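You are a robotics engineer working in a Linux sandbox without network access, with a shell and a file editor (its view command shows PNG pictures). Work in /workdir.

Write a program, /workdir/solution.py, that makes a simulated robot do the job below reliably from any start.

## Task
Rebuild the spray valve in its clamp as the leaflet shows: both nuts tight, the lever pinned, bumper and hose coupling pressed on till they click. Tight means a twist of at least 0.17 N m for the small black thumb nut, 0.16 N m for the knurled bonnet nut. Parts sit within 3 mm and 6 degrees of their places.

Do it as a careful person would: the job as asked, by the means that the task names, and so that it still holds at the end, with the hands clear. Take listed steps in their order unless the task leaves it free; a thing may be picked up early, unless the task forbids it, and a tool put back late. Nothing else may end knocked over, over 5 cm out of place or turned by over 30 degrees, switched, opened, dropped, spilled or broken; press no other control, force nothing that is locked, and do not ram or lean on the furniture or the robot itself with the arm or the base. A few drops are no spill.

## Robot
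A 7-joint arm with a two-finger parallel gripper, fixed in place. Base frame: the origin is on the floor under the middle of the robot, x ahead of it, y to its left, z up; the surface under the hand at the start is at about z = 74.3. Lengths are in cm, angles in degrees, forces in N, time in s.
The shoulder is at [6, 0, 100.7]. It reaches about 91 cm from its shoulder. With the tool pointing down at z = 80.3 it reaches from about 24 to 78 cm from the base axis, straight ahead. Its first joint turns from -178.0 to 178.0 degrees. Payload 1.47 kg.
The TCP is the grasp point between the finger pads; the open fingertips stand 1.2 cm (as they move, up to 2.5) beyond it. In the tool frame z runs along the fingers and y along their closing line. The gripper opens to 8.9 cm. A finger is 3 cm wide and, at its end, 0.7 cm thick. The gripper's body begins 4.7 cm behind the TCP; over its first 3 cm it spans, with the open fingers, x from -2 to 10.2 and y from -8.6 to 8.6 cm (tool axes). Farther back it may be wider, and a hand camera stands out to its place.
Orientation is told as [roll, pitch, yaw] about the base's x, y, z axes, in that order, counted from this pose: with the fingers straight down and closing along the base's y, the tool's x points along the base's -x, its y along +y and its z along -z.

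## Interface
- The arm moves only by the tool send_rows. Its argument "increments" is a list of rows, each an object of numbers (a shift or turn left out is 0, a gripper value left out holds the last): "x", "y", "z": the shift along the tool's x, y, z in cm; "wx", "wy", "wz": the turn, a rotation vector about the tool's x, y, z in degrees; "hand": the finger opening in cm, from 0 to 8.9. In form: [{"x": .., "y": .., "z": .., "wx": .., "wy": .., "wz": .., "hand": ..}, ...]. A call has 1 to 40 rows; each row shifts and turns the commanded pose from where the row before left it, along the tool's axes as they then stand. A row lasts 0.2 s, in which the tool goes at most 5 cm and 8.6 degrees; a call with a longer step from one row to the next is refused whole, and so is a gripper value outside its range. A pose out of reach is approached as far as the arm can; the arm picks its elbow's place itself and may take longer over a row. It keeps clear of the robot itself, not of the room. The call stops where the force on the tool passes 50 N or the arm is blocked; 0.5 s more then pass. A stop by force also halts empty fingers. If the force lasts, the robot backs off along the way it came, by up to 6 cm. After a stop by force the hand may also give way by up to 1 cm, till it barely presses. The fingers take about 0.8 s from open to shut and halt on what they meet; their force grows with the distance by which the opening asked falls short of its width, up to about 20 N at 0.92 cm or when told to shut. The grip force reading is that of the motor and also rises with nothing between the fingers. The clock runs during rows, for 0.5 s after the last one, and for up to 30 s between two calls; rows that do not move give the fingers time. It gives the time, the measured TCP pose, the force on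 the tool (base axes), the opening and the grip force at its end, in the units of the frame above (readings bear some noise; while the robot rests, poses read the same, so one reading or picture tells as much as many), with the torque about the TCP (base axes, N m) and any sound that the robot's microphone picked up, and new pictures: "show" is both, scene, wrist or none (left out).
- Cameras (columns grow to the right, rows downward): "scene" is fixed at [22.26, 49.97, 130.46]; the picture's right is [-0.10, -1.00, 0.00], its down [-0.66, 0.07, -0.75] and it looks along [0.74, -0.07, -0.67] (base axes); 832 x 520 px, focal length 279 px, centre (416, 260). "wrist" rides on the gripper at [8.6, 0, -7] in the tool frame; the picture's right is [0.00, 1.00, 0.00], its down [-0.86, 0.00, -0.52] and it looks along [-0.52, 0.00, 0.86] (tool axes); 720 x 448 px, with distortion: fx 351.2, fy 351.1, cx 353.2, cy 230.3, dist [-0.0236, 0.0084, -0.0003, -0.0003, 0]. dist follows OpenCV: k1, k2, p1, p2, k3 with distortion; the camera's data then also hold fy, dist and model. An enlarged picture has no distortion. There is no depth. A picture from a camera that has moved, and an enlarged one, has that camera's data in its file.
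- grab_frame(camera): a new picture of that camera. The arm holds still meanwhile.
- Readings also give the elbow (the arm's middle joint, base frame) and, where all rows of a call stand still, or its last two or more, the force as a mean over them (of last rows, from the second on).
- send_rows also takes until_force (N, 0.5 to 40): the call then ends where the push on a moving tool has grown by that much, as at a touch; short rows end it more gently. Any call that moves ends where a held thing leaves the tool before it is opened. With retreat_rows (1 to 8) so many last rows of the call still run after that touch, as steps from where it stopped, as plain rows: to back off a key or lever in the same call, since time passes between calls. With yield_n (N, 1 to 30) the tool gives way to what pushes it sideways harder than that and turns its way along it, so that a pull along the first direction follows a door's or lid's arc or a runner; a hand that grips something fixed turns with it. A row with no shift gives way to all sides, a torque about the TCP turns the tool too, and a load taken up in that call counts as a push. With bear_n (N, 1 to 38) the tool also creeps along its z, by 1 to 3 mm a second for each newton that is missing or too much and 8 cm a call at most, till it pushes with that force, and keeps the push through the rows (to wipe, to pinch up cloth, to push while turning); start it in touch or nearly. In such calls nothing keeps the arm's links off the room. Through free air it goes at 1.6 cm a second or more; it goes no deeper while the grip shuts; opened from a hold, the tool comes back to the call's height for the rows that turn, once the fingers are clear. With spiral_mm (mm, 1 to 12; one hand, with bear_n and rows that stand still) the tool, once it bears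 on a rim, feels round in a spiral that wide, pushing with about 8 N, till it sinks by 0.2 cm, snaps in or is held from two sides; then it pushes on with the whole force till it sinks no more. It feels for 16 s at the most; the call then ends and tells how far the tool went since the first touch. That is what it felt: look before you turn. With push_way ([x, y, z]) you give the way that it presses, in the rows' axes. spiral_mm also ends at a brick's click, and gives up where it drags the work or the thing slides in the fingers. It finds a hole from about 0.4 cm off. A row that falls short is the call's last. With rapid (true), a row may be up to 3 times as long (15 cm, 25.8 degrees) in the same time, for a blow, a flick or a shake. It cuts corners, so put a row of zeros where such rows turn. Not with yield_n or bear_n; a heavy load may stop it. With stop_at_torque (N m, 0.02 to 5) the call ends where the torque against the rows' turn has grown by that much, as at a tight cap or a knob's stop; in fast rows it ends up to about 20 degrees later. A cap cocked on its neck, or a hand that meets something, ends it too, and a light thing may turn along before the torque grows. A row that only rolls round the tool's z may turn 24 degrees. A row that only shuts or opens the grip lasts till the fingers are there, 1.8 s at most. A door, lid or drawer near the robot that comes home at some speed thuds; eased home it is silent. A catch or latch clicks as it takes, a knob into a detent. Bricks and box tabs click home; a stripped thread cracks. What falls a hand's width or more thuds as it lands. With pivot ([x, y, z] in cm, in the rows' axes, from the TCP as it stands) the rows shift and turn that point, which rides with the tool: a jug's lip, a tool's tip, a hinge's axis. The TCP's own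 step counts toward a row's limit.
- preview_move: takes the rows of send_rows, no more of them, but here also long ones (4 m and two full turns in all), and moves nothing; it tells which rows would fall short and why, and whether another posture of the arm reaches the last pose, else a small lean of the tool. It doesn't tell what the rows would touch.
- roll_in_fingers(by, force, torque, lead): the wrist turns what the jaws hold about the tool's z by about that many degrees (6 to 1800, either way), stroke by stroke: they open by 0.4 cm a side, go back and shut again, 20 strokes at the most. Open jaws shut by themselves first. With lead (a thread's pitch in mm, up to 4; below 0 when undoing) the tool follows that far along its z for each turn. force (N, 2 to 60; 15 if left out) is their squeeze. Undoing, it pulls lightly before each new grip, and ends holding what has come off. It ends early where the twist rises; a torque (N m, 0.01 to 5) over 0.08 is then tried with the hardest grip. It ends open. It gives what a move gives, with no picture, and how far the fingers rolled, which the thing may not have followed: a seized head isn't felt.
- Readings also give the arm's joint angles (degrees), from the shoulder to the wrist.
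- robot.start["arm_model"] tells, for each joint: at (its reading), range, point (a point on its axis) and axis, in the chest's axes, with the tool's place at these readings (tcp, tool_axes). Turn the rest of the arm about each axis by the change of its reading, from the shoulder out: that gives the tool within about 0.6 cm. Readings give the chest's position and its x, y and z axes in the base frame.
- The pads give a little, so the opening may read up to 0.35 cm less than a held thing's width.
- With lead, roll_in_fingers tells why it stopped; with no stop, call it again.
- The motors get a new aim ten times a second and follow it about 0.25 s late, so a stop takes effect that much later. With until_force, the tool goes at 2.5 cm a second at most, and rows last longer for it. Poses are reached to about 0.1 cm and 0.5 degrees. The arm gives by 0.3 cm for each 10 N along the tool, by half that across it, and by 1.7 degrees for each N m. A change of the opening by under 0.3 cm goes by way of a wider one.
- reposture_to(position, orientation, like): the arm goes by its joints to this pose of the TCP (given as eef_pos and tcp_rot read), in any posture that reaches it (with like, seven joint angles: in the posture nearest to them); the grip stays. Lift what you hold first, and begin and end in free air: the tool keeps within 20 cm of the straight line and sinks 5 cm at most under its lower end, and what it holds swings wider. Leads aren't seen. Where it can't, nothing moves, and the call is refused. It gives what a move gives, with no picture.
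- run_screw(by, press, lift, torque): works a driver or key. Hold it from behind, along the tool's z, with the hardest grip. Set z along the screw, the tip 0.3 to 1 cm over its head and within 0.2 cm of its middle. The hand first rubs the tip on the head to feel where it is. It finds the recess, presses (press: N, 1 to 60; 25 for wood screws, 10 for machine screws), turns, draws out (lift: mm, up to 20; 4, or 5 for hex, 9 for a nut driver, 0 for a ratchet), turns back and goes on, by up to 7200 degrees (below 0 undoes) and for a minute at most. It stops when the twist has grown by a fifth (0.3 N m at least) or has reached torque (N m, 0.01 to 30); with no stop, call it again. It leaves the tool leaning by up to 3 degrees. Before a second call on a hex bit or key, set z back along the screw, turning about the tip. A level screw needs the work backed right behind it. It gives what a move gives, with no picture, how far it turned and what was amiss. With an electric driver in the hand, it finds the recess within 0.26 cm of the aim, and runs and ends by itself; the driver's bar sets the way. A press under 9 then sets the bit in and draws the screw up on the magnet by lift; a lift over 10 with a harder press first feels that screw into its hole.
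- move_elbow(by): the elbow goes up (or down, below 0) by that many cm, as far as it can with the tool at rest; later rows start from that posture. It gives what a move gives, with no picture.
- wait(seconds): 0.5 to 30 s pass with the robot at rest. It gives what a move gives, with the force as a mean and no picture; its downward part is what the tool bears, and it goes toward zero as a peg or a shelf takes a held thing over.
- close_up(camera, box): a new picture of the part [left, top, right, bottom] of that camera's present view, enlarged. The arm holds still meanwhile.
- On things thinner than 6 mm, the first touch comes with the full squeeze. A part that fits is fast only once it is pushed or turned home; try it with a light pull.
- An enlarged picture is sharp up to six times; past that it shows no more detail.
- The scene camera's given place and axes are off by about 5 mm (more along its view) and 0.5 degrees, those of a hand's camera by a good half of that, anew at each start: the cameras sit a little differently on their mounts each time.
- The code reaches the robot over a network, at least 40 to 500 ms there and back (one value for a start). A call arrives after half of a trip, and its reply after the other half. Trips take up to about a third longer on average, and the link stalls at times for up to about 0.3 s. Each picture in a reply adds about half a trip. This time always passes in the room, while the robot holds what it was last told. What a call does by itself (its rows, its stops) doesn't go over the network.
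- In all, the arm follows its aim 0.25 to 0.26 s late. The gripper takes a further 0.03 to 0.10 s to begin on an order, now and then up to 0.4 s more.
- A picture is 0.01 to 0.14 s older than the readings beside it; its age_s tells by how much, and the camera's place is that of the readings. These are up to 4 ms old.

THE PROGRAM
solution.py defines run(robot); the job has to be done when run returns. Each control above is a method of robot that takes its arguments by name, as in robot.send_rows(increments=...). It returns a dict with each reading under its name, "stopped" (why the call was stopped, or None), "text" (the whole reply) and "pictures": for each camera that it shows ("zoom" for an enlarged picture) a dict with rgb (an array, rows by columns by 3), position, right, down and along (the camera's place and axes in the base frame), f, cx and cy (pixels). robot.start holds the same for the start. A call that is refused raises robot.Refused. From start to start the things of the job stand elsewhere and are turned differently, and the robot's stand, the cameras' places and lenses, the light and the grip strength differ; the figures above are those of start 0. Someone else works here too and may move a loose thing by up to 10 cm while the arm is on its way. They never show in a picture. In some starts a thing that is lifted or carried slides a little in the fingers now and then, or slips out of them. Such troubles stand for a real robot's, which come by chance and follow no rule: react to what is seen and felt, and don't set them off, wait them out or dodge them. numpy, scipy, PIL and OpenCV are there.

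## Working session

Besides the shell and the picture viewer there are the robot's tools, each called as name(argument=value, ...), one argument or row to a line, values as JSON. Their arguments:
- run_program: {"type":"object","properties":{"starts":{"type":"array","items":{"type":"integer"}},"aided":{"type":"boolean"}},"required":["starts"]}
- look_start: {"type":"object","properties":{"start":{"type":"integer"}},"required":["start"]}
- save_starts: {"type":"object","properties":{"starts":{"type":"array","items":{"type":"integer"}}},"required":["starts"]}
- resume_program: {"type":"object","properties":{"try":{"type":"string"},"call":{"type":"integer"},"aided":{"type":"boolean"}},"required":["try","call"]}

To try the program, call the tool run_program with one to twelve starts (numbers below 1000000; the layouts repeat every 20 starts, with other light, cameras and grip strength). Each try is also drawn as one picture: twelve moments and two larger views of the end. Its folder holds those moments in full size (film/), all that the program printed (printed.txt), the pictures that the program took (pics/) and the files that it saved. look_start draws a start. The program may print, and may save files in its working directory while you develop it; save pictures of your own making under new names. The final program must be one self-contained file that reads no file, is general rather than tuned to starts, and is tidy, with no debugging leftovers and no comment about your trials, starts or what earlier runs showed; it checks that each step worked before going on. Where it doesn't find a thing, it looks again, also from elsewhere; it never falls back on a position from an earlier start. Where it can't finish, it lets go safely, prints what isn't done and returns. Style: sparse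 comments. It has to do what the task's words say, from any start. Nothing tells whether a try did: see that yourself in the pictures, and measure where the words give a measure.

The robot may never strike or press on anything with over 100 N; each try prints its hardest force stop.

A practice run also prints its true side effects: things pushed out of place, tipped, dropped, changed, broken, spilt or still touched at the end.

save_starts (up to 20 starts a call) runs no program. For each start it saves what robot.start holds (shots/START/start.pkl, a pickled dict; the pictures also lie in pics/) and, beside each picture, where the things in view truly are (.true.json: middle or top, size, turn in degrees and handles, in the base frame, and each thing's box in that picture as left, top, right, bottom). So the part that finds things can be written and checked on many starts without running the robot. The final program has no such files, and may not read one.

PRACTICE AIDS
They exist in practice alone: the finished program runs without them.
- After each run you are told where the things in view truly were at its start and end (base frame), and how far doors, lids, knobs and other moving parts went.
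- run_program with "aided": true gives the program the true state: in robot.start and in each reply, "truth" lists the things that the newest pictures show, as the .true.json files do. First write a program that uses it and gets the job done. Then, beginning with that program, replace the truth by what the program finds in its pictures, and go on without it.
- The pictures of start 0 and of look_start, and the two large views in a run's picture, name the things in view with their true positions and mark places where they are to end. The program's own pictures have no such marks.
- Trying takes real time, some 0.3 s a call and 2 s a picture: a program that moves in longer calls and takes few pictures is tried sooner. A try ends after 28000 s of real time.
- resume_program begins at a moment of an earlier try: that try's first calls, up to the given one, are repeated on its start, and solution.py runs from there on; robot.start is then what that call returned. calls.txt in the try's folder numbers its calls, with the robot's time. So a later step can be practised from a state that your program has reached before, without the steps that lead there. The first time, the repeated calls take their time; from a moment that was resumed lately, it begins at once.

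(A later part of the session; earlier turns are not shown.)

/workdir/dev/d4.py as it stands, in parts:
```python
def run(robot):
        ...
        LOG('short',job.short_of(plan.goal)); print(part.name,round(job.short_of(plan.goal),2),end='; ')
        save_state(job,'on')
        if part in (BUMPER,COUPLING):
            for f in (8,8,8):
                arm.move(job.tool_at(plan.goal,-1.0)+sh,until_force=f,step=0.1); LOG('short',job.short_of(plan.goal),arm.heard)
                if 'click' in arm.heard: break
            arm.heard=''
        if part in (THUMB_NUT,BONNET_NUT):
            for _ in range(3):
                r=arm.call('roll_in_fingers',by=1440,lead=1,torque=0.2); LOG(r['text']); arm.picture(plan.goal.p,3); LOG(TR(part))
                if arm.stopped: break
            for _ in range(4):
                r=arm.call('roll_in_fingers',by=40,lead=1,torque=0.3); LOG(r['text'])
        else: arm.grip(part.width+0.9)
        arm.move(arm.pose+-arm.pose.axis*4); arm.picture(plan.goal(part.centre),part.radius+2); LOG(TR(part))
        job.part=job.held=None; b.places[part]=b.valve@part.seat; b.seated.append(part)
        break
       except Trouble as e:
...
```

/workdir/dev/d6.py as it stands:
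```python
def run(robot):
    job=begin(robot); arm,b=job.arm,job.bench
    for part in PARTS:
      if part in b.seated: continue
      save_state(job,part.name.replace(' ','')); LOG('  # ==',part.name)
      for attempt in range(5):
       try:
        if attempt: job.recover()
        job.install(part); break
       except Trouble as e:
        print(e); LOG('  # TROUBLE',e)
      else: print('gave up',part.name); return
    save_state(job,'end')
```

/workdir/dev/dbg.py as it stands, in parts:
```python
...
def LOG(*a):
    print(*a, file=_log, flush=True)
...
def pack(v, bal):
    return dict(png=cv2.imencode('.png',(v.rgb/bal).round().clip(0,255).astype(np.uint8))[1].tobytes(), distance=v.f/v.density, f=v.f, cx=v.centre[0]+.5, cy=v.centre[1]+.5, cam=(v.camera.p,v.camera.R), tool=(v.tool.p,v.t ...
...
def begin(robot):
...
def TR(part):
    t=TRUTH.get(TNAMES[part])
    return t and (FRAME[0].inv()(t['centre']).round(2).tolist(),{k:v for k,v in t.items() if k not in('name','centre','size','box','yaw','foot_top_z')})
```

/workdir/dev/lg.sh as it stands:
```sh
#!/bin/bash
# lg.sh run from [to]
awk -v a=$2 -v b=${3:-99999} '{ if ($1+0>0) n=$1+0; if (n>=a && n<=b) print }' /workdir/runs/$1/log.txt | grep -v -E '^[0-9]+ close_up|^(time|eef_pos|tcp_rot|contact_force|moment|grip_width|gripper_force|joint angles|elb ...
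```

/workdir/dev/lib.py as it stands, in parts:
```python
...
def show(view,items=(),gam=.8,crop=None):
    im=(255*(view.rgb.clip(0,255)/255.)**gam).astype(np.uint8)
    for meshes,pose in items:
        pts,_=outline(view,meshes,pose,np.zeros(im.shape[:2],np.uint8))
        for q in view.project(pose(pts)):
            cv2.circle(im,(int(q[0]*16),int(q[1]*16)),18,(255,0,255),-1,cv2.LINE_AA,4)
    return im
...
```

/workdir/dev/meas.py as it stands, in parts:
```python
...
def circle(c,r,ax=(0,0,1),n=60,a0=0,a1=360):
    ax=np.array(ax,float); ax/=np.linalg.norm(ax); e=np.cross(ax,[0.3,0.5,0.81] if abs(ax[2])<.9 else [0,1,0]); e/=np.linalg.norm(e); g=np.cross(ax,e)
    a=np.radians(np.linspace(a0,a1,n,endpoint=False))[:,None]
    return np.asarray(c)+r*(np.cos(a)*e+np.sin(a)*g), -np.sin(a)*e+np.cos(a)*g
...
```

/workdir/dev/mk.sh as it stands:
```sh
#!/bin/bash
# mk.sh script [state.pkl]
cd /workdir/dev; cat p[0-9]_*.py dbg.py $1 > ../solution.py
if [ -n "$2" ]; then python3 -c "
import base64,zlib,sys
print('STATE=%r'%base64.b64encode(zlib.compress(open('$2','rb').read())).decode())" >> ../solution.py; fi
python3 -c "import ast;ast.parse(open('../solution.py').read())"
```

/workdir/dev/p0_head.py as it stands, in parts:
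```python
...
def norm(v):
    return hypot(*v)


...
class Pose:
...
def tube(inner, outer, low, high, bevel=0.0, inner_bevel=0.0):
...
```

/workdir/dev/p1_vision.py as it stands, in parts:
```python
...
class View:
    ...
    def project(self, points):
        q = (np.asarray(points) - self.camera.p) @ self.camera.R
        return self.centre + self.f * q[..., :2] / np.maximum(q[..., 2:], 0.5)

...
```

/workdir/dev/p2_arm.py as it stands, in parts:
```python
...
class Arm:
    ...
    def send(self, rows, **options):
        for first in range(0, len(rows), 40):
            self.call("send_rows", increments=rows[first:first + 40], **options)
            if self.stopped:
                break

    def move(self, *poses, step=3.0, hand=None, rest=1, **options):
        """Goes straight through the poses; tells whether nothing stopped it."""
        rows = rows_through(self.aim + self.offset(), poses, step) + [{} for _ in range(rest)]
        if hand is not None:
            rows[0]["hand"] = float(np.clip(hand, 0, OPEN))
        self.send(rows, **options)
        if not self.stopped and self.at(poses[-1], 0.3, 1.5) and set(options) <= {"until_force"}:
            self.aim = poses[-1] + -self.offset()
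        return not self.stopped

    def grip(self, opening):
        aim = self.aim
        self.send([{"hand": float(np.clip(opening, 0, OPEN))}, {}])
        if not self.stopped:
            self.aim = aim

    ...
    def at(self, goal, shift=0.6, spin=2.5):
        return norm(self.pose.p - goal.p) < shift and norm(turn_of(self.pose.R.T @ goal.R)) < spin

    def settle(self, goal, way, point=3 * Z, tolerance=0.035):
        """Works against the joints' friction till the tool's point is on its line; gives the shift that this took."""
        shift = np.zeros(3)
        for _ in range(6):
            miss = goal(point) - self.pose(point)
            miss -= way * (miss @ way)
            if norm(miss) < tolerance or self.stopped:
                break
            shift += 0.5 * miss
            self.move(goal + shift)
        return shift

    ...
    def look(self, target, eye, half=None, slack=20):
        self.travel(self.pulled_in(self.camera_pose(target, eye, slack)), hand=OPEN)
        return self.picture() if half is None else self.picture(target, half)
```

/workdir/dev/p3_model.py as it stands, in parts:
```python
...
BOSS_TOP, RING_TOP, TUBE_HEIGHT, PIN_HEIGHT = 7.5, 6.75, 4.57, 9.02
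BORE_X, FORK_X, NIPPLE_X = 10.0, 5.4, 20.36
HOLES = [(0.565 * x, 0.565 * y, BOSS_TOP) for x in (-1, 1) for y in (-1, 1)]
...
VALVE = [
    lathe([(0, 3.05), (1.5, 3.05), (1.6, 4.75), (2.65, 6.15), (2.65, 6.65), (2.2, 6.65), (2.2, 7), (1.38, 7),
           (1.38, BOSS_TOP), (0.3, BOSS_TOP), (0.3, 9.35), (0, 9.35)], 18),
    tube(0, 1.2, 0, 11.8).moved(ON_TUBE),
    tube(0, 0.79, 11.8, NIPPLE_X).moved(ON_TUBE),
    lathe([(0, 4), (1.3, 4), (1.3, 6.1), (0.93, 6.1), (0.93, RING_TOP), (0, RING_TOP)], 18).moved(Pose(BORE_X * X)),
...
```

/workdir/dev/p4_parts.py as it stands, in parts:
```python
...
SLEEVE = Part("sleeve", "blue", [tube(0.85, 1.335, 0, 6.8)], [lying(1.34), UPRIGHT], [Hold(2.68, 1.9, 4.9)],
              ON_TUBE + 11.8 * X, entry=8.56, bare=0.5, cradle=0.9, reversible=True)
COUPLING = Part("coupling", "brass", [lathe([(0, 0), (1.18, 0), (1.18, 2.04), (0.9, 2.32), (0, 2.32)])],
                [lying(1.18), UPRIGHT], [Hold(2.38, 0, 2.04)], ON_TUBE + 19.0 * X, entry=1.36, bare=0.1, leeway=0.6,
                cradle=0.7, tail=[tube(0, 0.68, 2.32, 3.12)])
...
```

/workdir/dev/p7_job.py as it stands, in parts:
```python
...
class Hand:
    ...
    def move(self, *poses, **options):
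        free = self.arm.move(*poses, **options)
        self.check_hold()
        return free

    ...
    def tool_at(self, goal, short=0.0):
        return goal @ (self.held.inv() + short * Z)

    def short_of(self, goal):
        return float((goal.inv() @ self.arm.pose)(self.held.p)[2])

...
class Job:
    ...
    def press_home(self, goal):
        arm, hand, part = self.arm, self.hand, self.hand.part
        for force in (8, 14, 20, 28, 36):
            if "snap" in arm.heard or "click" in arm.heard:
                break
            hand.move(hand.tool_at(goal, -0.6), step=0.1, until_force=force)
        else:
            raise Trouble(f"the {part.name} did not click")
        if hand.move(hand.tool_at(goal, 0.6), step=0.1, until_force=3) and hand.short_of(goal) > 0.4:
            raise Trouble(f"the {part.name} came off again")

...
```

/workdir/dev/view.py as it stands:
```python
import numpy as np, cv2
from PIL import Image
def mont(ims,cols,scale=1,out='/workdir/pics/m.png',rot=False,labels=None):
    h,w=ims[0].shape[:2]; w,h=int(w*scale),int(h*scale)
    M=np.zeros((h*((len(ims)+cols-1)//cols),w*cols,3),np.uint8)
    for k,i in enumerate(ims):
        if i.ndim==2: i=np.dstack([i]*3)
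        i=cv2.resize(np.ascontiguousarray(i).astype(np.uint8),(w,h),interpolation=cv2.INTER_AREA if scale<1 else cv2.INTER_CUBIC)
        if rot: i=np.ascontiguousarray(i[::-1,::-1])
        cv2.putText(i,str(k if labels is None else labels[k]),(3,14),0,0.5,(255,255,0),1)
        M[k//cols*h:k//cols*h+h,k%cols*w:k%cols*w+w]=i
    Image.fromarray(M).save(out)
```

```bash
cd /workdir/dev; W=200 ./lg.sh 022_start7 250 300 | head -70
```

```text
251 622.7 send {1} [10.05 0.16 15.5 ] -123.1 [-0.1 -0. ] F [-0.8 -0.9 0.9] Mz -0.02 w 4.16 0.1 
252 624.7 repo [34.47 -15.51 15.94] -155.4 [0.7 0.1] F [-0.3 0.7 0.3] Mz 0.0 w 4.16 0.1 
253 627.3 send {3} [34.64 -15.69 15.99] -155.4 [0.6 0.2] F [0.5 -0.8 -0.1] Mz 0.0 w 8.89 0.0 
255 629.4 repo [22.43 -3.35 16.02] -114.9 [-0.3 -0.5] F [0.6 -0.1 0.4] Mz -0.01 w 8.89 0.0 
 # laid_flat sleeve q0.71 L37.3 [0.01 -0.01 -0.01] [-0.1 -0. 0. ] true-fit [0.05 0.07 -0. ] {'tilt': 90}
 # plan sleeve cost 0.5 at [32.83 -8.59 1.33] ax [-1. -0. -0.] tilts 0 0 grasp [-2.08 0. 3.4 ] way [0. 0. 0.]
257 637.4 repo [29.4 -8.58 15.51] -179.9 [-0.1 -0.1] F [-0.6 -0.7 0.2] Mz -0.01 w 8.89 0.0 
258 639.2 send {6} [29.38 -8.63 6.1 ] -179.9 [0. -0.2] F [-0.1 0.9 0.1] Mz -0.01 w 4.1 0.1 
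 # pick sleeve q0.84 L20.5 [0.1 -0.03 0.01] [0. 0. 0.] true-fit [-0.06 -0.04 -0.01] {'tilt': 90}
260 641.5 send {2, until_force: 5} [29.4 -8.69 3.52] -179.9 [0. -0.2] F [-0.4 -0.4 -0.1] Mz 0.0 w 4.1 0.0 
261 642.9 send {2} [29.38 -8.59 3.55] -179.9 [0. -0.2] F [-1.3 1.1 1.2] Mz 0.02 w 2.69 28.0 
262 644.3 send {4} [29.39 -8.69 6.39] -179.9 [0. -0.2] F [-0.6 0.4 -0.5] Mz 0.0 w 2.69 27.8 
263 652.3 send {37} [24.59 0.03 15.55] -0.3 [0. 0.1] F [0.5 -0.5 0. ] Mz -0.01 w 2.69 27.7 
264 653.9 send {5} [24.59 -0.05 9.35] -0.4 [0. 0.1] F [0.1 -0. 0. ] Mz -0.02 w 2.69 28.2 
 # measure sleeve q0.79 L13.4 [0.03 -0.04 0.01] [0.1 0.6 0. ] true-fit [0.01 0.11 -0.1 ] {'tilt': 90}
266 655.5 send {3} [24.12 0.06 6.88] 0.0 [0.1 -0.6] F [0.2 -0.4 -0.7] Mz 0.01 w 2.69 27.6 
267 656.5 send {2} [24.11 0.07 6.88] 0.0 [0.1 -0.6] F [0.1 0.4 0.2] Mz 0.0 w 2.69 27.7 
268 657.5 send {2} [24.15 -0.03 6.87] 0.0 [0.2 -0.6] F [0.4 -0.1 -0.3] Mz 0.01 w 2.69 27.8 
269 658.5 send {2} [24.15 -0.03 6.76] 0.0 [0.1 -0.6] F [0.6 -0.4 -0.1] Mz -0.01 w 2.69 27.6 
270 659.5 send {2} [24.1 0.07 6.85] 0.0 [0.1 -0.6] F [0. 0. -0.3] Mz -0.02 w 2.69 27.7 
271 660.5 send {2} [24.11 0.07 6.86] 0.0 [0.1 -0.6] F [0.4 -0.6 0.8] Mz 0.01 w 2.69 27.7 
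272 661.5 send {2} [24.11 0.07 6.86] 0.0 [0.1 -0.6] F [0.4 -0.3 -0.2] Mz 0.04 w 2.69 27.9 
273 670.1 send {40, until_force: 10} [16.08 -0.04 6.71] 0.1 [0.2 -0.5] F [2.3 1.7 -3.9] Mz 0.04 w 2.69 28.1 
274 672.1 send {7, until_force: 10} [15.65 -0.03 6.71] -0.2 [0.3 -0.7] F [9.8 0.6 -2.9] Mz 0.14 w 2.69 27.8 
 # short sleeve 0.44 side [0.13 -0.03] F [2.9 0.6 9.8]
275 673.0 send {1} [15.65 -0. 6.71] -0.0 [-0.3 -0.7] F [7. 2.5 -3.3] Mz -0.03 w 2.69 28.1 
276 674.0 send {2} [15.66 0. 6.72] 0.2 [-0.4 -0.5] F [2.9 -0.5 -3.8] Mz -0.06 w 2.69 28.1 
277 675.0 send {2} [15.65 0.01 6.73] 0.2 [-0.3 -0.3] F [2.7 -2. -3.3] Mz -0.03 w 2.69 27.4 
278 676.0 send {2} [15.66 0.03 6.72] 0.0 [0. -0.3] F [0.1 -3. -3.1] Mz -0.11 w 2.69 28.0 
279 678.0 send {7, until_force: 10} [15.65 0.02 6.71] -0.2 [0.2 -0.5] F [0.4 -1.7 -0.7] Mz -0.01 w 2.69 27.9 stopped in row 7: the force on the tool changed by as much as was asked; the commanded pose
 # short sleeve 0.44 side [0.12 0.01] F [0.7 -1.7 0.4]
280 678.8 send {1} [15.94 0.01 6.71] -0.2 [0.2 -0.4] F [-2.2 -0.1 -2.6] Mz 0.01 w 2.69 27.8 
281 679.8 send {2} [15.97 -0.01 6.72] -0.2 [0.2 -0.3] F [0.5 0.6 -4.5] Mz 0.01 w 2.69 28.0 
282 680.8 send {2} [15.98 -0.02 6.73] -0.2 [0.2 -0.2] F [0.4 0.6 -6.2] Mz 0.05 w 2.69 28.3 
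283 681.9 send {2} [15.97 -0.01 6.74] 0.0 [-0.1 -0.2] F [0.5 0.9 -11. ] Mz 0.03 w 2.69 28.1 
284 682.9 send {2} [15.96 -0.02 6.76] 0.0 [-0.1 -0.4] F [0.6 -0. -15.3] Mz 0.04 w 2.69 27.6 
285 683.9 send {2} [15.91 -0.01 6.79] -0.1 [-0.4 -0.5] F [1.9 -0.4 -23.3] Mz -0.03 w 2.69 28.2 
286 684.9 send {2} [15.9 -0.01 6.8 ] 0.2 [-0.6 -0.7] F [2.8 -0.6 -25.5] Mz -0.18 w 2.69 27.9 
287 685.9 send {2} [15.89 -0.01 6.8 ] 0.1 [-0.4 -0.7] F [3.8 -1.8 -24.7] Mz -0.08 w 2.69 27.9 
288 687.8 send {7, until_force: 10} [15.84 0.07 6.76] -0.0 [-0.4 -0.8] F [2.5 -1.5 -9.3] Mz 0.01 w 2.69 27.9 stopped in row 6: the force on the tool changed by as much as was asked; the commanded pose
 # short sleeve 0.64 side [0.09 0.02] F [9.3 -1.5 2.5]
289 688.6 send {1} [15.84 0.02 6.78] 0.0 [0. -0.6] F [-3.3 1.6 -15.3] Mz -0.05 w 2.69 28.4 
290 689.6 send {2} [15.87 0.04 6.77] 0.2 [-0.3 -0.6] F [-5.4 -1.7 -14.6] Mz -0.06 w 2.69 27.6 
291 690.6 send {2} [15.9 0.04 6.77] 0.2 [-0.5 -0.5] F [-5.4 -3.4 -13.5] Mz -0.04 w 2.69 27.8 
292 691.6 send {2} [15.94 0.05 6.77] 0.2 [-0.5 -0.5] F [-5.2 -3.1 -15. ] Mz -0.02 w 2.69 27.9 
293 692.6 send {2} [15.96 0.05 6.77] 0.2 [-0.4 -0.5] F [-5.2 -3.6 -14. ] Mz -0.03 w 2.69 27.6 
294 693.7 send {2} [16.02 0.09 6.76] 0.2 [-1. -0.4] F [-7.4 -8.6 -14.4] Mz -0.05 w 2.69 27.7 
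295 694.7 send {2} [16.06 0.1 6.76] 0.2 [-1.1 -0.4] F [-6.2 -10.5 -14.9] Mz -0.05 w 2.69 27.9 
296 695.7 send {2} [16.11 0.07 6.78] -0.0 [-0.3 -0.3] F [-8.9 -14.8 -15.3] Mz -0.04 w 2.69 27.4 
297 697.6 send {8, until_force: 10} [16.11 0.04 6.78] -0.2 [-0.2 -0.6] F [-1.1 -4.1 -4.8] Mz 0.0 w 2.69 27.9 stopped in row 7: the force on the tool changed by as much as was asked; the commanded pose
 # short sleeve 0.9 side [0.06 0.02] F [4.8 -4.1 -1.1]
298 698.5 send {1} [16.13 0.07 6.78] -0.1 [-0.8 -0.5] F [-4.2 -7.8 -6.4] Mz 0.02 w 2.69 28.2 
299 699.5 send {2} [16.16 0.04 6.79] 0.1 [0.1 -0.2] F [-7.1 -7.6 -6.2] Mz -0.12 w 2.69 28.0 
300 700.5 send {2} [16.21 0.03 6.79] 0.1 [0.3 -0.3] F [-6.7 -5.6 -8.4] Mz -0.09 w 2.69 27.3 
```

```bash
cd /workdir/runs/022_start7; ls; sed -n 272,280p calls.txt | cut -c1-400; grep -E "^(279|274) " log.txt | cut -c200-700; ls pics | head -20; grep -n "TROUBLE" log.txt
```

```text
calls.txt
film
film.png
log.txt
notes.pkl
pics
printed.txt
solution.py
state_250_sleeve.pkl
272 661.5 s send_rows
273 670.1 s send_rows
274 672.1 s send_rows
275 673.0 s send_rows
276 674.0 s send_rows
277 675.0 s send_rows
278 676.0 s send_rows
279 678.0 s send_rows
280 678.8 s send_rows

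uch as was asked; the commanded pose now lies on the row's line, as far along as the tool got {'stopped in row 7': "the force on the tool changed by as much as was asked; the commanded pose now lies on the row's line, as far along as the tool got"}
287_zoom.json
287_zoom.png
291_zoom.json
291_zoom.png
293_zoom.json
293_zoom.png
296_zoom.json
296_zoom.png
303_zoom.json
303_zoom.png
388_zoom.json
388_zoom.png
390_zoom.json
390_zoom.png
392_zoom.json
392_zoom.png
395_zoom.json
395_zoom.png
398_zoom.json
398_zoom.png
106:  # TROUBLE the sleeve slipped out
```

View /workdir/runs/022_start7/film.png

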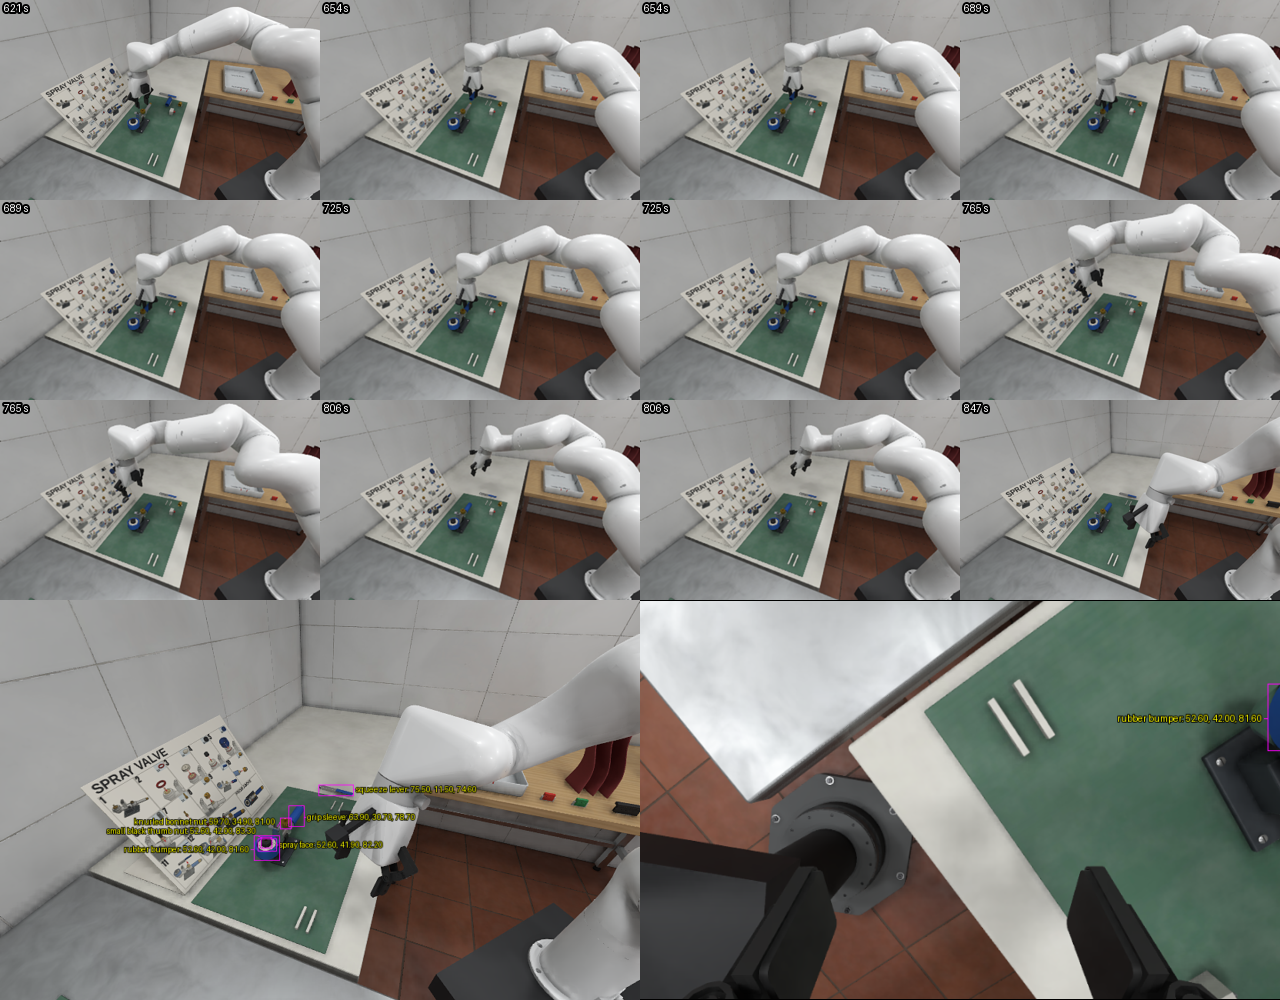

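```bash
cd /workdir/dev; cat > d7.py <<'E'
def run(robot):
    job=begin(robot); arm,b=job.arm,job.bench
    d=arm.pose.R.T@b.valve.R[:,0]
    def step(s,n=1):
        arm.send([dict(x=d[0]*s,y=d[1]*s,z=d[2]*s)]*n+[{},{},{}])
    for _ in range(11): step(-0.1)
    for _ in range(9): step(0.1)
    arm.grip(3.6); arm.move(arm.pose+4*Z)
    c=b.valve([12,0,TUBE_HEIGHT]); vs=[]
    for eye,t in (([12,-12,22],[12,0,TUBE_HEIGHT]),([19,-12,22],[19,0,TUBE_HEIGHT])):
        vs.append(pack(arm.look(b.valve(t),b.valve(eye),2.5),arm.balance))
    LOG(TR(SLEEVE))
    pickle.dump(dict(v=vs,valve=(b.valve.p,b.valve.R)),open('v.pkl','wb'))
E
./mk.sh d7.py ../runs/020_start7/state_250_end.pkl
```

```text
(no output)
```

resume_program(
  try="022_start7",
  call=273,
  aided=true,
)

```text
start 7: the program ran to its end; ended at 711 s after 30 calls; force stops 0; side effects: none; picture: runs/023_start7/film.png
truly, at the start (base frame, cm): face gasket middle [35.6, 39.2, 75.3], turned -45.0 degrees; spray face middle [52.6, 21.4, 74.7], turned -50.0 degrees; valve spring middle [47.7, 16.8, 74.9], turned 54.0 degrees; valve stem middle [54.2, 7.7, 75.4], turned -164.0 degrees; grip sleeve middle [67.4, 15.1, 75.6], turned 45.0 degrees; squeeze lever middle [75.5, 11.5, 74.6], turned -141.0 degrees; pivot pin middle [58.1, 17.7, 76.1], turned -45.0 degrees; small black thumb nut middle [41.3, 34.1, 74.9], turned -124.0 degrees; rubber bumper middle [57.9, 50.1, 75.5], turned -129.0 degrees; knurled bonnet nut middle [53.1, 29.4, 75.0], turned 24.0 degrees; hose coupling middle [62.9, 9.2, 75.5], turned -135.0 degrees
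truly, at the end (base frame, cm): spray face middle [52.6, 41.9, 82.2], turned 168.0 degrees; grip sleeve middle [63.8, 30.8, 78.7], turned -144.0 degrees; squeeze lever middle [75.5, 11.5, 74.6], turned -141.0 degrees; pivot pin middle [58.1, 17.7, 76.1], turned -45.0 degrees; small black thumb nut middle [52.6, 42.0, 83.3], turned -172.0 degrees; rubber bumper middle [52.6, 42.0, 81.6], turned -9.0 degrees; knurled bonnet nut middle [59.7, 34.9, 81.0], turned -119.0 degrees; hose coupling middle [62.9, 9.2, 75.5], turned -135.0 degrees; spray valve leaflet middle [74.5, 53.9, 87.3], turned -45.0 degrees
```

```bash
cd /workdir/dev; W=120 ./lg.sh 023_start7 0 | head -22; tail -1 ../runs/023_start7/log.txt; cat > t11.py <<'E'
from lib import *
d=pickle.load(open(sys.argv[1],'rb')); valve=Pose(*d['valve']); ims=[]
for v in map(unpack,d['v']):
    im=show(v,[([m],valve) for m in VALVE[1:3]],.7); ims.append(im)
    for x in np.arange(10,21,.5):
        q=v.project(valve([x,0,TUBE_HEIGHT])); cv2.circle(im,tuple(q.round().astype(int).tolist()),3 if x%1 else 5,(255,255,0),-1)
mont(ims,2,1)
E
python3 t11.py ../runs/023_start7/v.pkl
```

```text
251 671.5 send {4} [16.05 -0.05 6.71] 0.1 [-0.1 -0.5] F [2.5 1.6 -3.3] Mz 0.01 w 2.68 27.7 
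252 672.9 send {4} [15.88 0.03 6.7 ] 0.1 [-0.2 -0.4] F [-1. -1.6 -3. ] Mz -0.03 w 2.68 28.1 
253 674.3 send {4} [15.76 -0.02 6.69] 0.1 [-0.2 -0.6] F [1. -0.7 -1. ] Mz 0.0 w 2.68 28.0 
254 675.7 send {4} [15.76 -0.02 6.7 ] 0.1 [-0.2 -0.5] F [0. 1.6 -1.9] Mz 0.04 w 2.68 27.9 
255 677.1 send {4} [15.68 -0.02 6.71] 0.1 [-0.1 -0.6] F [3. 1.3 -2.8] Mz -0.01 w 2.68 27.8 
256 678.6 send {4} [15.67 -0.01 6.71] 0.1 [-0.2 -0.6] F [3.5 0.7 -3. ] Mz 0.03 w 2.68 27.4 
257 680.0 send {4} [15.67 -0.02 6.71] 0.0 [-0.1 -0.6] F [4.1 1.3 -3.3] Mz 0.02 w 2.68 28.2 
258 681.4 send {4} [15.67 -0.02 6.71] 0.0 [-0.1 -0.6] F [5.1 1.8 -3.9] Mz 0.03 w 2.68 27.8 
259 682.8 send {4} [15.66 -0.03 6.71] 0.0 [0. -0.6] F [6.4 2.3 -4.5] Mz 0.02 w 2.68 28.4 
260 684.2 send {4} [15.66 -0.03 6.71] 0.0 [-0.1 -0.6] F [7.1 2.3 -3.8] Mz 0.04 w 2.68 27.6 
261 685.6 send {4} [15.66 -0.03 6.71] -0.1 [-0. -0.7] F [8.1 2. -2.8] Mz 0.07 w 2.68 28.1 
262 687.0 send {4} [15.66 -0.03 6.71] -0.1 [-0. -0.7] F [7.3 2.9 -3. ] Mz 0.04 w 2.68 27.5 
263 688.4 send {4} [15.66 -0.03 6.71] -0.1 [-0.1 -0.7] F [5.9 1. -2.3] Mz 0.05 w 2.68 28.1 
264 689.9 send {4} [15.66 -0.02 6.71] -0.0 [-0.2 -0.7] F [6. -0.5 -2. ] Mz 0.02 w 2.68 28.2 
265 691.3 send {4} [15.66 -0.02 6.71] 0.0 [-0.1 -0.7] F [4.3 0.2 -1.9] Mz -0.01 w 2.68 28.0 
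266 692.7 send {4} [15.67 -0.01 6.71] -0.0 [-0.2 -0.7] F [2.7 0.1 -1. ] Mz 0.02 w 2.68 27.8 
267 694.1 send {4} [15.66 -0. 6.71] 0.1 [-0.1 -0.7] F [2.3 1.1 -0.9] Mz -0.03 w 2.68 28.0 
268 695.5 send {4} [15.67 0.01 6.71] 0.1 [-0.2 -0.6] F [0.7 0.1 -0.3] Mz 0.04 w 2.68 28.0 
269 696.9 send {4} [15.78 0.05 6.69] 0.1 [-0.2 -0.6] F [0.1 0.1 0.3] Mz 0.0 w 2.68 28.5 
270 698.3 send {4} [15.91 -0.04 6.71] 0.1 [-0.2 -0.6] F [0.7 -0.3 1.2] Mz 0.0 w 2.68 27.7 
271 699.6 send {2} [15.9 -0.04 6.71] 0.1 [-0.2 -0.6] F [0.4 0.8 0.9] Mz 0.0 w 3.57 0.1 
272 700.8 send {3} [15.83 -0.09 10.76] 0.1 [-0.2 -0.6] F [-0.5 -0.6 0.4] Mz -0.01 w 3.57 0.1 
([15.79, 0.05, 4.52], {'tilt': 90})
```

View /workdir/pics/m.png

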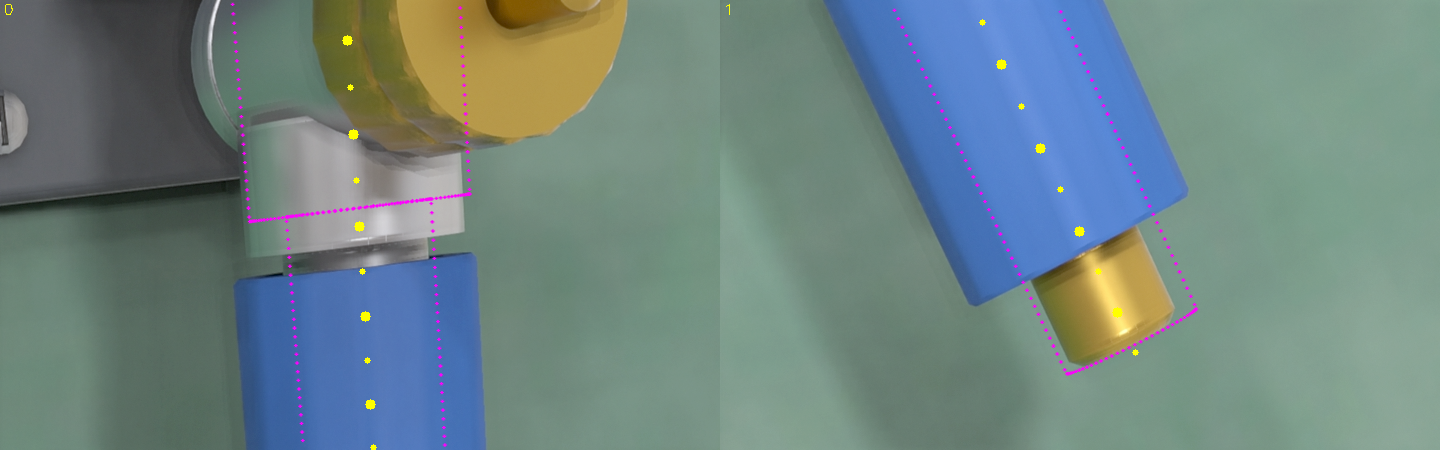

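```bash
cd /workdir/dev; python3 - <<'E'
s=open('p3_model.py').read()
s=s.replace("BORE_X, FORK_X, NIPPLE_X = 10.0, 5.4, 20.36","BORE_X, FORK_X, COLLAR_X, NIPPLE_X = 10.0, 5.4, 12.23, 20.36")
s=s.replace("tube(0, 1.2, 0, 11.8)","tube(0, 1.2, 0, COLLAR_X)").replace("tube(0, 0.79, 11.8, NIPPLE_X)","tube(0, 0.79, COLLAR_X, NIPPLE_X)")
open('p3_model.py','w').write(s)
s=open('p4_parts.py').read()
s=s.replace("ON_TUBE + 11.8 * X, entry=8.56","ON_TUBE + COLLAR_X * X, entry=8.13")
s=s.replace("ON_TUBE + 19.0 * X, entry=1.36","ON_TUBE + 19.15 * X, entry=1.21")
open('p4_parts.py','w').write(s)
s=open('p2_arm.py').read()
s=s.replace("self.at(poses[-1], 0.3, 1.5) and set(options) <= {\"until_force\"}:","self.at(poses[-1], 0.3 + 0.1 * norm(self.force), 1.5 + 0.1 * norm(self.force)):")
s=s.replace("tolerance=0.035","tolerance=0.06").replace("        for _ in range(6):\n            miss","        for _ in range(3):\n            miss")
s=s.replace("if norm(miss) < tolerance or self.stopped:","if norm(miss) < tolerance or norm(self.force) > 2.5 or self.stopped:")
open('p2_arm.py','w').write(s)
s=open('p7_job.py').read()
s=s.replace("hand.move(hand.tool_at(goal, -0.6), step=0.1, until_force=force)","hand.move(hand.tool_at(goal, -0.3 - force / 10), step=0.15, until_force=force); hand.short_of(goal); LOG(arm.heard)")
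s=s.replace("hand.tool_at(goal, 0.6), step=0.1, until_force=3) and hand.short_of(goal) > 0.4","hand.tool_at(goal, 0.5), step=0.2, rest=2) and hand.short_of(goal) > 0.35")
open('p7_job.py','w').write(s)
E
./mk.sh d6.py ../runs/020_start7/state_250_end.pkl
```

```text
(no output)
```

resume_program(
  try="020_start7",
  call=250,
  aided=true,
)

```text
start 7: the program ran to its end; ended at 1052 s after 268 calls; force stops 0; side effects: none; picture: runs/024_start7/film.png
truly, at the start (base frame, cm): face gasket middle [35.6, 39.2, 75.3], turned -45.0 degrees; spray face middle [52.6, 21.4, 74.7], turned -50.0 degrees; valve spring middle [47.7, 16.8, 74.9], turned 54.0 degrees; valve stem middle [54.2, 7.7, 75.4], turned -164.0 degrees; grip sleeve middle [67.4, 15.1, 75.6], turned 45.0 degrees; squeeze lever middle [75.5, 11.5, 74.6], turned -141.0 degrees; pivot pin middle [58.1, 17.7, 76.1], turned -45.0 degrees; small black thumb nut middle [41.3, 34.1, 74.9], turned -124.0 degrees; rubber bumper middle [57.9, 50.1, 75.5], turned -129.0 degrees; knurled bonnet nut middle [53.1, 29.4, 75.0], turned 24.0 degrees; hose coupling middle [62.9, 9.2, 75.5], turned -135.0 degrees
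truly, at the end (base frame, cm): spray face middle [52.6, 41.9, 82.2], turned 168.0 degrees; valve stem middle [59.7, 34.9, 81.3], turned -74.0 degrees; grip sleeve middle [63.6, 31.0, 78.8], turned 45.0 degrees; squeeze lever middle [60.6, 34.1, 83.2], turned -45.0 degrees; pivot pin middle [56.3, 38.1, 83.3], turned -45.0 degrees; small black thumb nut middle [52.6, 42.0, 83.3], turned -172.0 degrees; rubber bumper middle [52.6, 42.0, 81.6], turned -9.0 degrees; knurled bonnet nut middle [59.7, 34.9, 81.0], turned -119.0 degrees; spray valve leaflet middle [74.5, 53.9, 87.3], turned -45.0 degrees
the sleeve slipped out
the coupling did not go in
the coupling did not go in
the coupling slipped out
```

```bash
cd /workdir/dev; W=170 ./lg.sh 024_start7 265 | grep -E "#|until|snap|click|thud" | head -70
```

```text
 # laid_flat sleeve q0.55 L26.6 [-0. 0. 0.04] [-0.4 -0. 0. ] true-fit [-0.04 0.1 -0.07] {'tilt': 90}
 # plan sleeve cost 0.6 at [28.67 0.14 1.34] ax [-1. 0. -0.] tilts 0 0 grasp [-2.08 0. 3.4 ] way [0. 0. 0.]
 # pick sleeve q0.88 L21.5 [0.08 -0.06 0.07] [0. 0. 0.] true-fit [-0.12 -0.04 0.01] {'tilt': 90}
276 688.9 send {2, until_force: 5} [25.33 0.12 3.39] 179.9 [-0.2 0. ] F [0.8 0.5 -0.1] Mz 0.0 w 4.08 0.0 
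 # measure sleeve q0.85 L14.0 [0.02 -0.03 0.05] [0. 1.1 0. ] true-fit [-0.07 0.15 -0.09] {'tilt': 90}
283 710.6 send {40, until_force: 10} [17.98 -0.03 6.52] -0.2 [0.3 -1.2] F [1.8 0.6 -0.2] Mz 0.06 w 2.66 28.3 stopped in row 36: the force on the tool changed by as much a
 # short sleeve 2.52 side [0.1 -0.04] F [0.2 0.6 1.8]
286 716.4 send {17, until_force: 10} [15.5 -0.01 6.53] 0.2 [-0.4 -0.8] F [4.3 -2.9 -0.1] Mz -0.06 w 2.66 27.6 
 # short sleeve 0.02 side [0.07 -0.06] F [0.1 -2.9 4.3]
 # look_at_seat sleeve q0.58 L28.2 [0.11 -0.04 -0.03] [-0.2 0. 0. ] true-fit [-0.02 0.09 -0.09] {'tilt': 90}
 # == coupling
 # laid_flat coupling q0.61 L14.9 [-0.02 0.01 -0.03] [-0.7 -0. -0. ] true-fit [0.02 0.12 -0.03] {'tilt': 90}
 # plan coupling cost 1.1 at [28.87 -16. 1.2 ] ax [1. 0. -0.] tilts 0 0 grasp [2.09 0. 1.66] way [0. 0. 0.]
 # pick coupling q0.77 L9.7 [-0. -0.02 0.02] [0. 0. 0.] true-fit [-0.01 -0.1 -0.05] {'tilt': 90}
302 740.0 send {2, until_force: 5} [30.57 -16.02 3.22] -179.9 [-0. 0.1] F [0.6 1. -0.1] Mz -0.02 w 3.71 0.0 
 # measure coupling q0.82 L5.4 [-0.01 -0.02 0.03] [-0.1 0.4 -0. ] true-fit [-0.02 -0.06 -0.13] {'tilt': 90}
309 752.8 send {11, until_force: 6} [21.41 -0.03 6.54] 179.7 [0. 0.] F [0.2 -1.1 -0.4] Mz 0.0 w 2.41 27.7 stopped in row 9: the force on the tool changed by as much as wa
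 # short coupling 0.61 side [-0.07 -0.01] F [-0.4 1.1 0.2]
312 756.2 send {8, until_force: 6} [21.49 -0.03 6.53] -179.9 [0.2 0.5] F [-0.2 1.1 -2.8] Mz -0.01 w 2.41 27.8 stopped in row 5: the force on the tool changed by as much a
 # short coupling 0.67 side [-0.07 0.01] F [-2.8 -1.1 -0.2]
315 759.7 send {8, until_force: 6} [21.51 0. 6.56] -180.0 [-0.3 -0.1] F [0.6 -0.7 -3.3] Mz -0.01 w 2.41 27.7 stopped in row 5: the force on the tool changed by as much as
 # short coupling 0.71 side [-0.05 -0.01] F [-3.3 0.7 0.6]
318 762.9 send {8, until_force: 6} [21.64 -0.04 6.53] -179.8 [0.2 0.7] F [-0.7 0.1 -2.8] Mz -0.01 w 2.41 27.3 stopped in row 4: the force on the tool changed by as much a
 # short coupling 0.81 side [-0.06 0.02] F [-2.8 -0.1 -0.7]
321 766.6 send {9, until_force: 6} [21.52 -0.02 6.55] -179.8 [-0.3 0.5] F [-2.1 -3. -5.4] Mz 0.05 w 2.41 27.9 stopped in row 6: the force on the tool changed by as much a
 # short coupling 0.69 side [-0.05 0.01] F [-5.4 3. -2.1]
324 769.9 send {8, until_force: 6} [21.87 -0.01 6.73] -180.0 [0.1 0.3] F [-1.2 -1.1 -7.4] Mz 0.03 w 2.41 28.5 stopped in row 5: the force on the tool changed by as much a
 # short coupling 1.05 side [0.13 -0.01] F [-7.4 1.1 -1.2]
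328 774.4 send {10, until_force: 6} [22.22 -0.21 6.28] -180.0 [0.1 0.4] F [2.8 -0.4 -0.5] Mz 0.02 w 2.41 28.0 stopped in row 5: the force on the tool changed by as much a
 # short coupling 1.4 side [-0.32 0.18] F [-0.5 0.4 2.8]
333 780.5 send {11, until_force: 6} [21.52 -0.03 6.7 ] -179.8 [0.2 0.4] F [-0.1 0. -0.2] Mz 0.0 w 2.41 27.5 stopped in row 8: the force on the tool changed by as much as 
 # short coupling 0.7 side [0.1 0.01] F [-0.2 -0. -0.1]
336 784.0 send {8, until_force: 6} [21.52 -0.02 6.68] -179.9 [-0.1 0.2] F [-0.7 0.4 2.3] Mz 0.01 w 2.41 28.2 stopped in row 5: the force on the tool changed by as much as
 # short coupling 0.71 side [0.07 0. ] F [2.3 -0.4 -0.7]
339 787.5 send {8, until_force: 6} [21.54 0.02 6.67] -179.8 [-0.4 0.8] F [1.1 -2.5 3.2] Mz 0.05 w 2.41 27.9 stopped in row 6: the force on the tool changed by as much as 
 # short coupling 0.71 side [0.08 -0.02] F [3.2 2.5 1.1]
342 791.1 send {8, until_force: 6} [21.53 -0.01 6.67] -179.9 [0.4 0.2] F [1.1 0.5 0.7] Mz -0.01 w 2.41 28.4 stopped in row 5: the force on the tool changed by as much as 
 # short coupling 0.71 side [0.06 -0.02] F [0.7 -0.5 1.1]
345 794.4 send {8, until_force: 6} [21.53 -0.01 6.68] 179.8 [0.1 -0. ] F [0.2 1.9 -0.8] Mz -0.02 w 2.41 27.8 stopped in row 4: the force on the tool changed by as much as
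 # short coupling 0.73 side [0.07 -0.03] F [-0.8 -1.9 0.2]
349 799.2 send {8, until_force: 6} [21.46 -0.02 6.69] -180.0 [0.3 0.1] F [1.6 0.6 0.5] Mz -0.01 w 2.41 28.3 stopped in row 7: the force on the tool changed by as much as 
 # short coupling 0.65 side [0.08 -0.01] F [0.5 -0.6 1.6]
352 802.8 send {8, until_force: 6} [21.54 -0.03 6.67] 179.9 [0.3 -0. ] F [0.1 3.6 0.7] Mz -0.02 w 2.41 27.5 stopped in row 5: the force on the tool changed by as much as 
 # short coupling 0.73 side [0.06 -0.01] F [0.7 -3.6 0.1]
355 806.4 send {8, until_force: 6} [21.51 -0.01 6.67] -179.8 [-0.2 0.5] F [-1.3 0.9 1.8] Mz 0.0 w 2.41 27.8 stopped in row 6: the force on the tool changed by as much as 
 # short coupling 0.68 side [0.07 -0.01] F [1.8 -0.9 -1.3]
358 809.7 send {8, until_force: 6} [21.73 -0.03 6.7 ] 179.9 [-0.1 0.2] F [0.7 1.4 -1.3] Mz -0.04 w 2.41 28.4 stopped in row 4: the force on the tool changed by as much as
 # short coupling 0.91 side [0.09 0. ] F [-1.3 -1.4 0.7]
361 813.1 send {9, until_force: 6} [21.7 -0.01 6.65] -179.8 [-0. 0.6] F [-1.4 -2.4 3. ] Mz 0.05 w 2.41 27.4 stopped in row 4: the force on the tool changed by as much as 
 # short coupling 0.87 side [0.06 -0.01] F [3. 2.4 -1.4]
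 # TROUBLE the coupling did not go in
366 822.0 send {7, until_force: 3} [30.23 -15.9 3.79] -135.0 [-0.4 0.4] F [0.3 -1.1 0.1] Mz 0.03 w 2.36 28.0 stopped in row 2: the force on the tool changed by as much as
 # laid_flat coupling q0.25 L6.0 [-0. 0.11 0.19] [8.9 0. -0. ] true-fit [-0.1 0.06 -0.23] {'tilt': 109}
 # plan coupling cost 2.3 at [29.47 -17.02 1.83] ax [0.7 0.65 -0.29] tilts 12 5 grasp [2.11 0. 1.56] way [0. 0. 0.]
 # pick coupling q0.75 L9.3 [-0.01 -0.01 0.07] [0. 0. 0.] true-fit [-0.08 -0.09 -0.08] {'tilt': 109}
378 839.7 send {2, until_force: 5} [30.92 -15.74 3.42] -136.9 [-8.3 8.6] F [-0.1 -0.1 -0.2] Mz 0.01 w 3.78 0.0 
 # measure coupling q0.69 L4.3 [-0.03 -0.02 0.04] [-0. 0.2 0. ] true-fit [-0.02 -0.09 -0.15] {'tilt': 92}
386 852.7 send {11, until_force: 6} [21.24 -0.01 6.63] 180.0 [-0.3 -4.7] F [-1.3 -0.9 -1.5] Mz 0.02 w 2.35 28.2 stopped in row 7: the force on the tool changed by as much
 # short coupling 0.75 side [-0.08 0. ] F [-1.5 0.9 -1.3]
389 856.3 send {8, until_force: 6} [21.8 -0.09 7.03] -180.0 [0.5 -5.3] F [1.6 -0.5 -0.5] Mz 0.06 w 2.35 28.1 stopped in row 5: the force on the tool changed by as much as
 # short coupling 1.33 side [0.31 0.05] F [-0.5 0.5 1.6]
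393 861.6 send {11, until_force: 6} [21.12 -0.03 6.63] 179.9 [-0.2 -4.9] F [-0.5 -0.2 -0.5] Mz 0.01 w 2.35 28.5 stopped in row 9: the force on the tool changed by as much
 # short coupling 0.64 side [-0.08 0.02] F [-0.5 0.2 -0.5]
396 865.1 send {8, until_force: 6} [21.19 -0.03 6.6 ] -179.8 [-0.1 -4.2] F [0.9 1.4 -2.5] Mz -0.01 w 2.35 28.0 stopped in row 5: the force on the tool changed by as much 
 # short coupling 0.69 side [-0.09 0.02] F [-2.5 -1.4 0.9]
399 868.5 send {8, until_force: 6} [21.23 -0.04 6.62] -179.9 [0.1 -5.1] F [-0.2 -0.8 -3.6] Mz 0.01 w 2.35 28.6 stopped in row 5: the force on the tool changed by as much 
 # short coupling 0.75 side [-0.09 0.02] F [-3.6 0.8 -0.2]
402 871.9 send {8, until_force: 6} [21.24 -0.03 6.63] 180.0 [-0.2 -5.1] F [-0.8 -2.9 -5.4] Mz 0.04 w 2.35 28.3 stopped in row 5: the force on the tool changed by as much 
 # short coupling 0.77 side [-0.08 0.01] F [-5.4 2.9 -0.8]
405 875.7 send {8, until_force: 6} [21.1 -0.03 6.61] 179.8 [-0. -4.6] F [-0.8 -1.6 -0.4] Mz 0.07 w 2.35 27.4 stopped in row 7: the force on the tool changed by as much as
```

```bash
cd /workdir/dev; W=150 ./lg.sh 024_start7 440 | grep -E "#|snap|click|thud" | grep -v "short coupling" | head -50;  W=150 ./lg.sh 024_start7 470 | grep -E "until" | tail -14
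```

```text
 # laid_flat coupling q0.62 L11.6 [-0.01 -0. -0.05] [0.2 -0. -0. ] true-fit [0.01 -0.1 0.06] {'tilt': 90}
 # plan coupling cost 1.3 at [26.2 -2.34 1.21] ax [-0.85 0.52 0.06] tilts 4 0 grasp [-2.09 0. 1.66] way [0. 0. 0.]
 # pick coupling q0.65 L8.5 [0.06 -0.01 -0.08] [0. 0. 0.] true-fit [0.07 -0.09 0.08] {'tilt': 90}
 # measure coupling q0.76 L5.5 [0.07 -0.01 -0.03] [0.1 2.2 -0. ] true-fit [0.07 0.07 -0.02] {'tilt': 94}
snap
 # look_at_seat coupling q0.60 L14.7 [-0.01 0. -0.04] [-0.9 5.2 -0. ] true-fit [0.06 0.04 -0.07] {'tilt': 92}
 # == lever
 # laid_flat lever q0.53 L15.3 [-0.03 0.01 0.04] [-0. 0. -0.1] true-fit [-0.08 -0.03 -0.03] {'tilt': 0}
 # plan lever cost 1.7 at [37.91 -3.48 0.37] ax [-0.12 0.01 0.99] tilts 9 5 grasp [0.03 0. 2.14] way [0. 0. 0.]
 # pick lever q0.85 L12.8 [0.04 0.02 -0.08] [0. 0. 0.] true-fit [-0.15 -0.06 -0. ] {'tilt': 0}
 # measure lever q0.50 L0.3 [-0. 0. -0.] [-0. 0.1 0. ] true-fit [-0.04 0.09 0.03] {'tilt': 0}
 # short lever -0.04 side [0.11 0.03] F [0.6 -0.6 3. ]
 # look_at_seat lever q0.38 L11.2 [-0.06 -0.02 -0.09] [-1.9 0.2 0.3] true-fit [-0.02 0.11 -0.06] {'tilt': 1}
 # == pin
 # laid_flat pin q0.60 L7.5 [-0.01 0. -0. ] [-0. 0. -0.] true-fit [-0.01 -0.03 -0.14] {'tilt': 90}
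 # plan pin cost 1.5 at [21.04 -11.54 1.77] ax [-0. -1. -0.] tilts 0 0 grasp [-2.05 0. 4.41] way [-0.01 -3.3 -0. ]
 # pick pin q0.51 L3.6 [0.01 -0.04 -0.03] [0. 0. 0.] true-fit [-0.02 0.01 -0.11] {'tilt': 90}
 # measure pin q0.93 L4.2 [0.02 -0.02 -0.03] [-0. 0.1 -0. ] true-fit [-0.04 -0.06 -0.1 ] {'tilt': 89}
 # short pin 0.04 side [0.07 0.01] F [0.2 -1.1 0.1]
 # look_at_seat pin q0.84 L10.9 [-0.01 -0.03 0.03] [-0.3 -0.4 0. ] true-fit [-0.08 -0. -0.03] {'tilt': 90}
477 981.7 send {2, until_force: 5} [37.72 -3.53 2.54] -95.3 [4.1 -7.3] F [0.2 0.4 0.6] Mz 0.03 w 2.63 0.1 
484 996.1 send {12, until_force: 6} [9.58 0.02 11.23] -0.1 [0.2 5.1] F [0.6 -0.6 3. ] Mz 0.01 w 1.14 28.3 
485 997.9 send {10, until_force: 2.5} [9.26 -0.02 11.22] -0.1 [0.1 5. ] F [0.5 -0.5 0.7] Mz -0.03 w 1.14 27.5 stopped in row 6: the force on the tool 
501 1020.8 send {2, until_force: 5} [21. -15.95 3.88] -90.0 [-0.1 -0. ] F [-1.1 -0.1 0.2] Mz 0.01 w 2.61 0.0 
511 1039.4 send {19, until_force: 6} [5.43 -2.67 11.12] -90.0 [-0.6 0.1] F [-1.1 -0.1 -0.2] Mz 0.04 w 1.17 27.8 stopped in row 19: the force on the to
```

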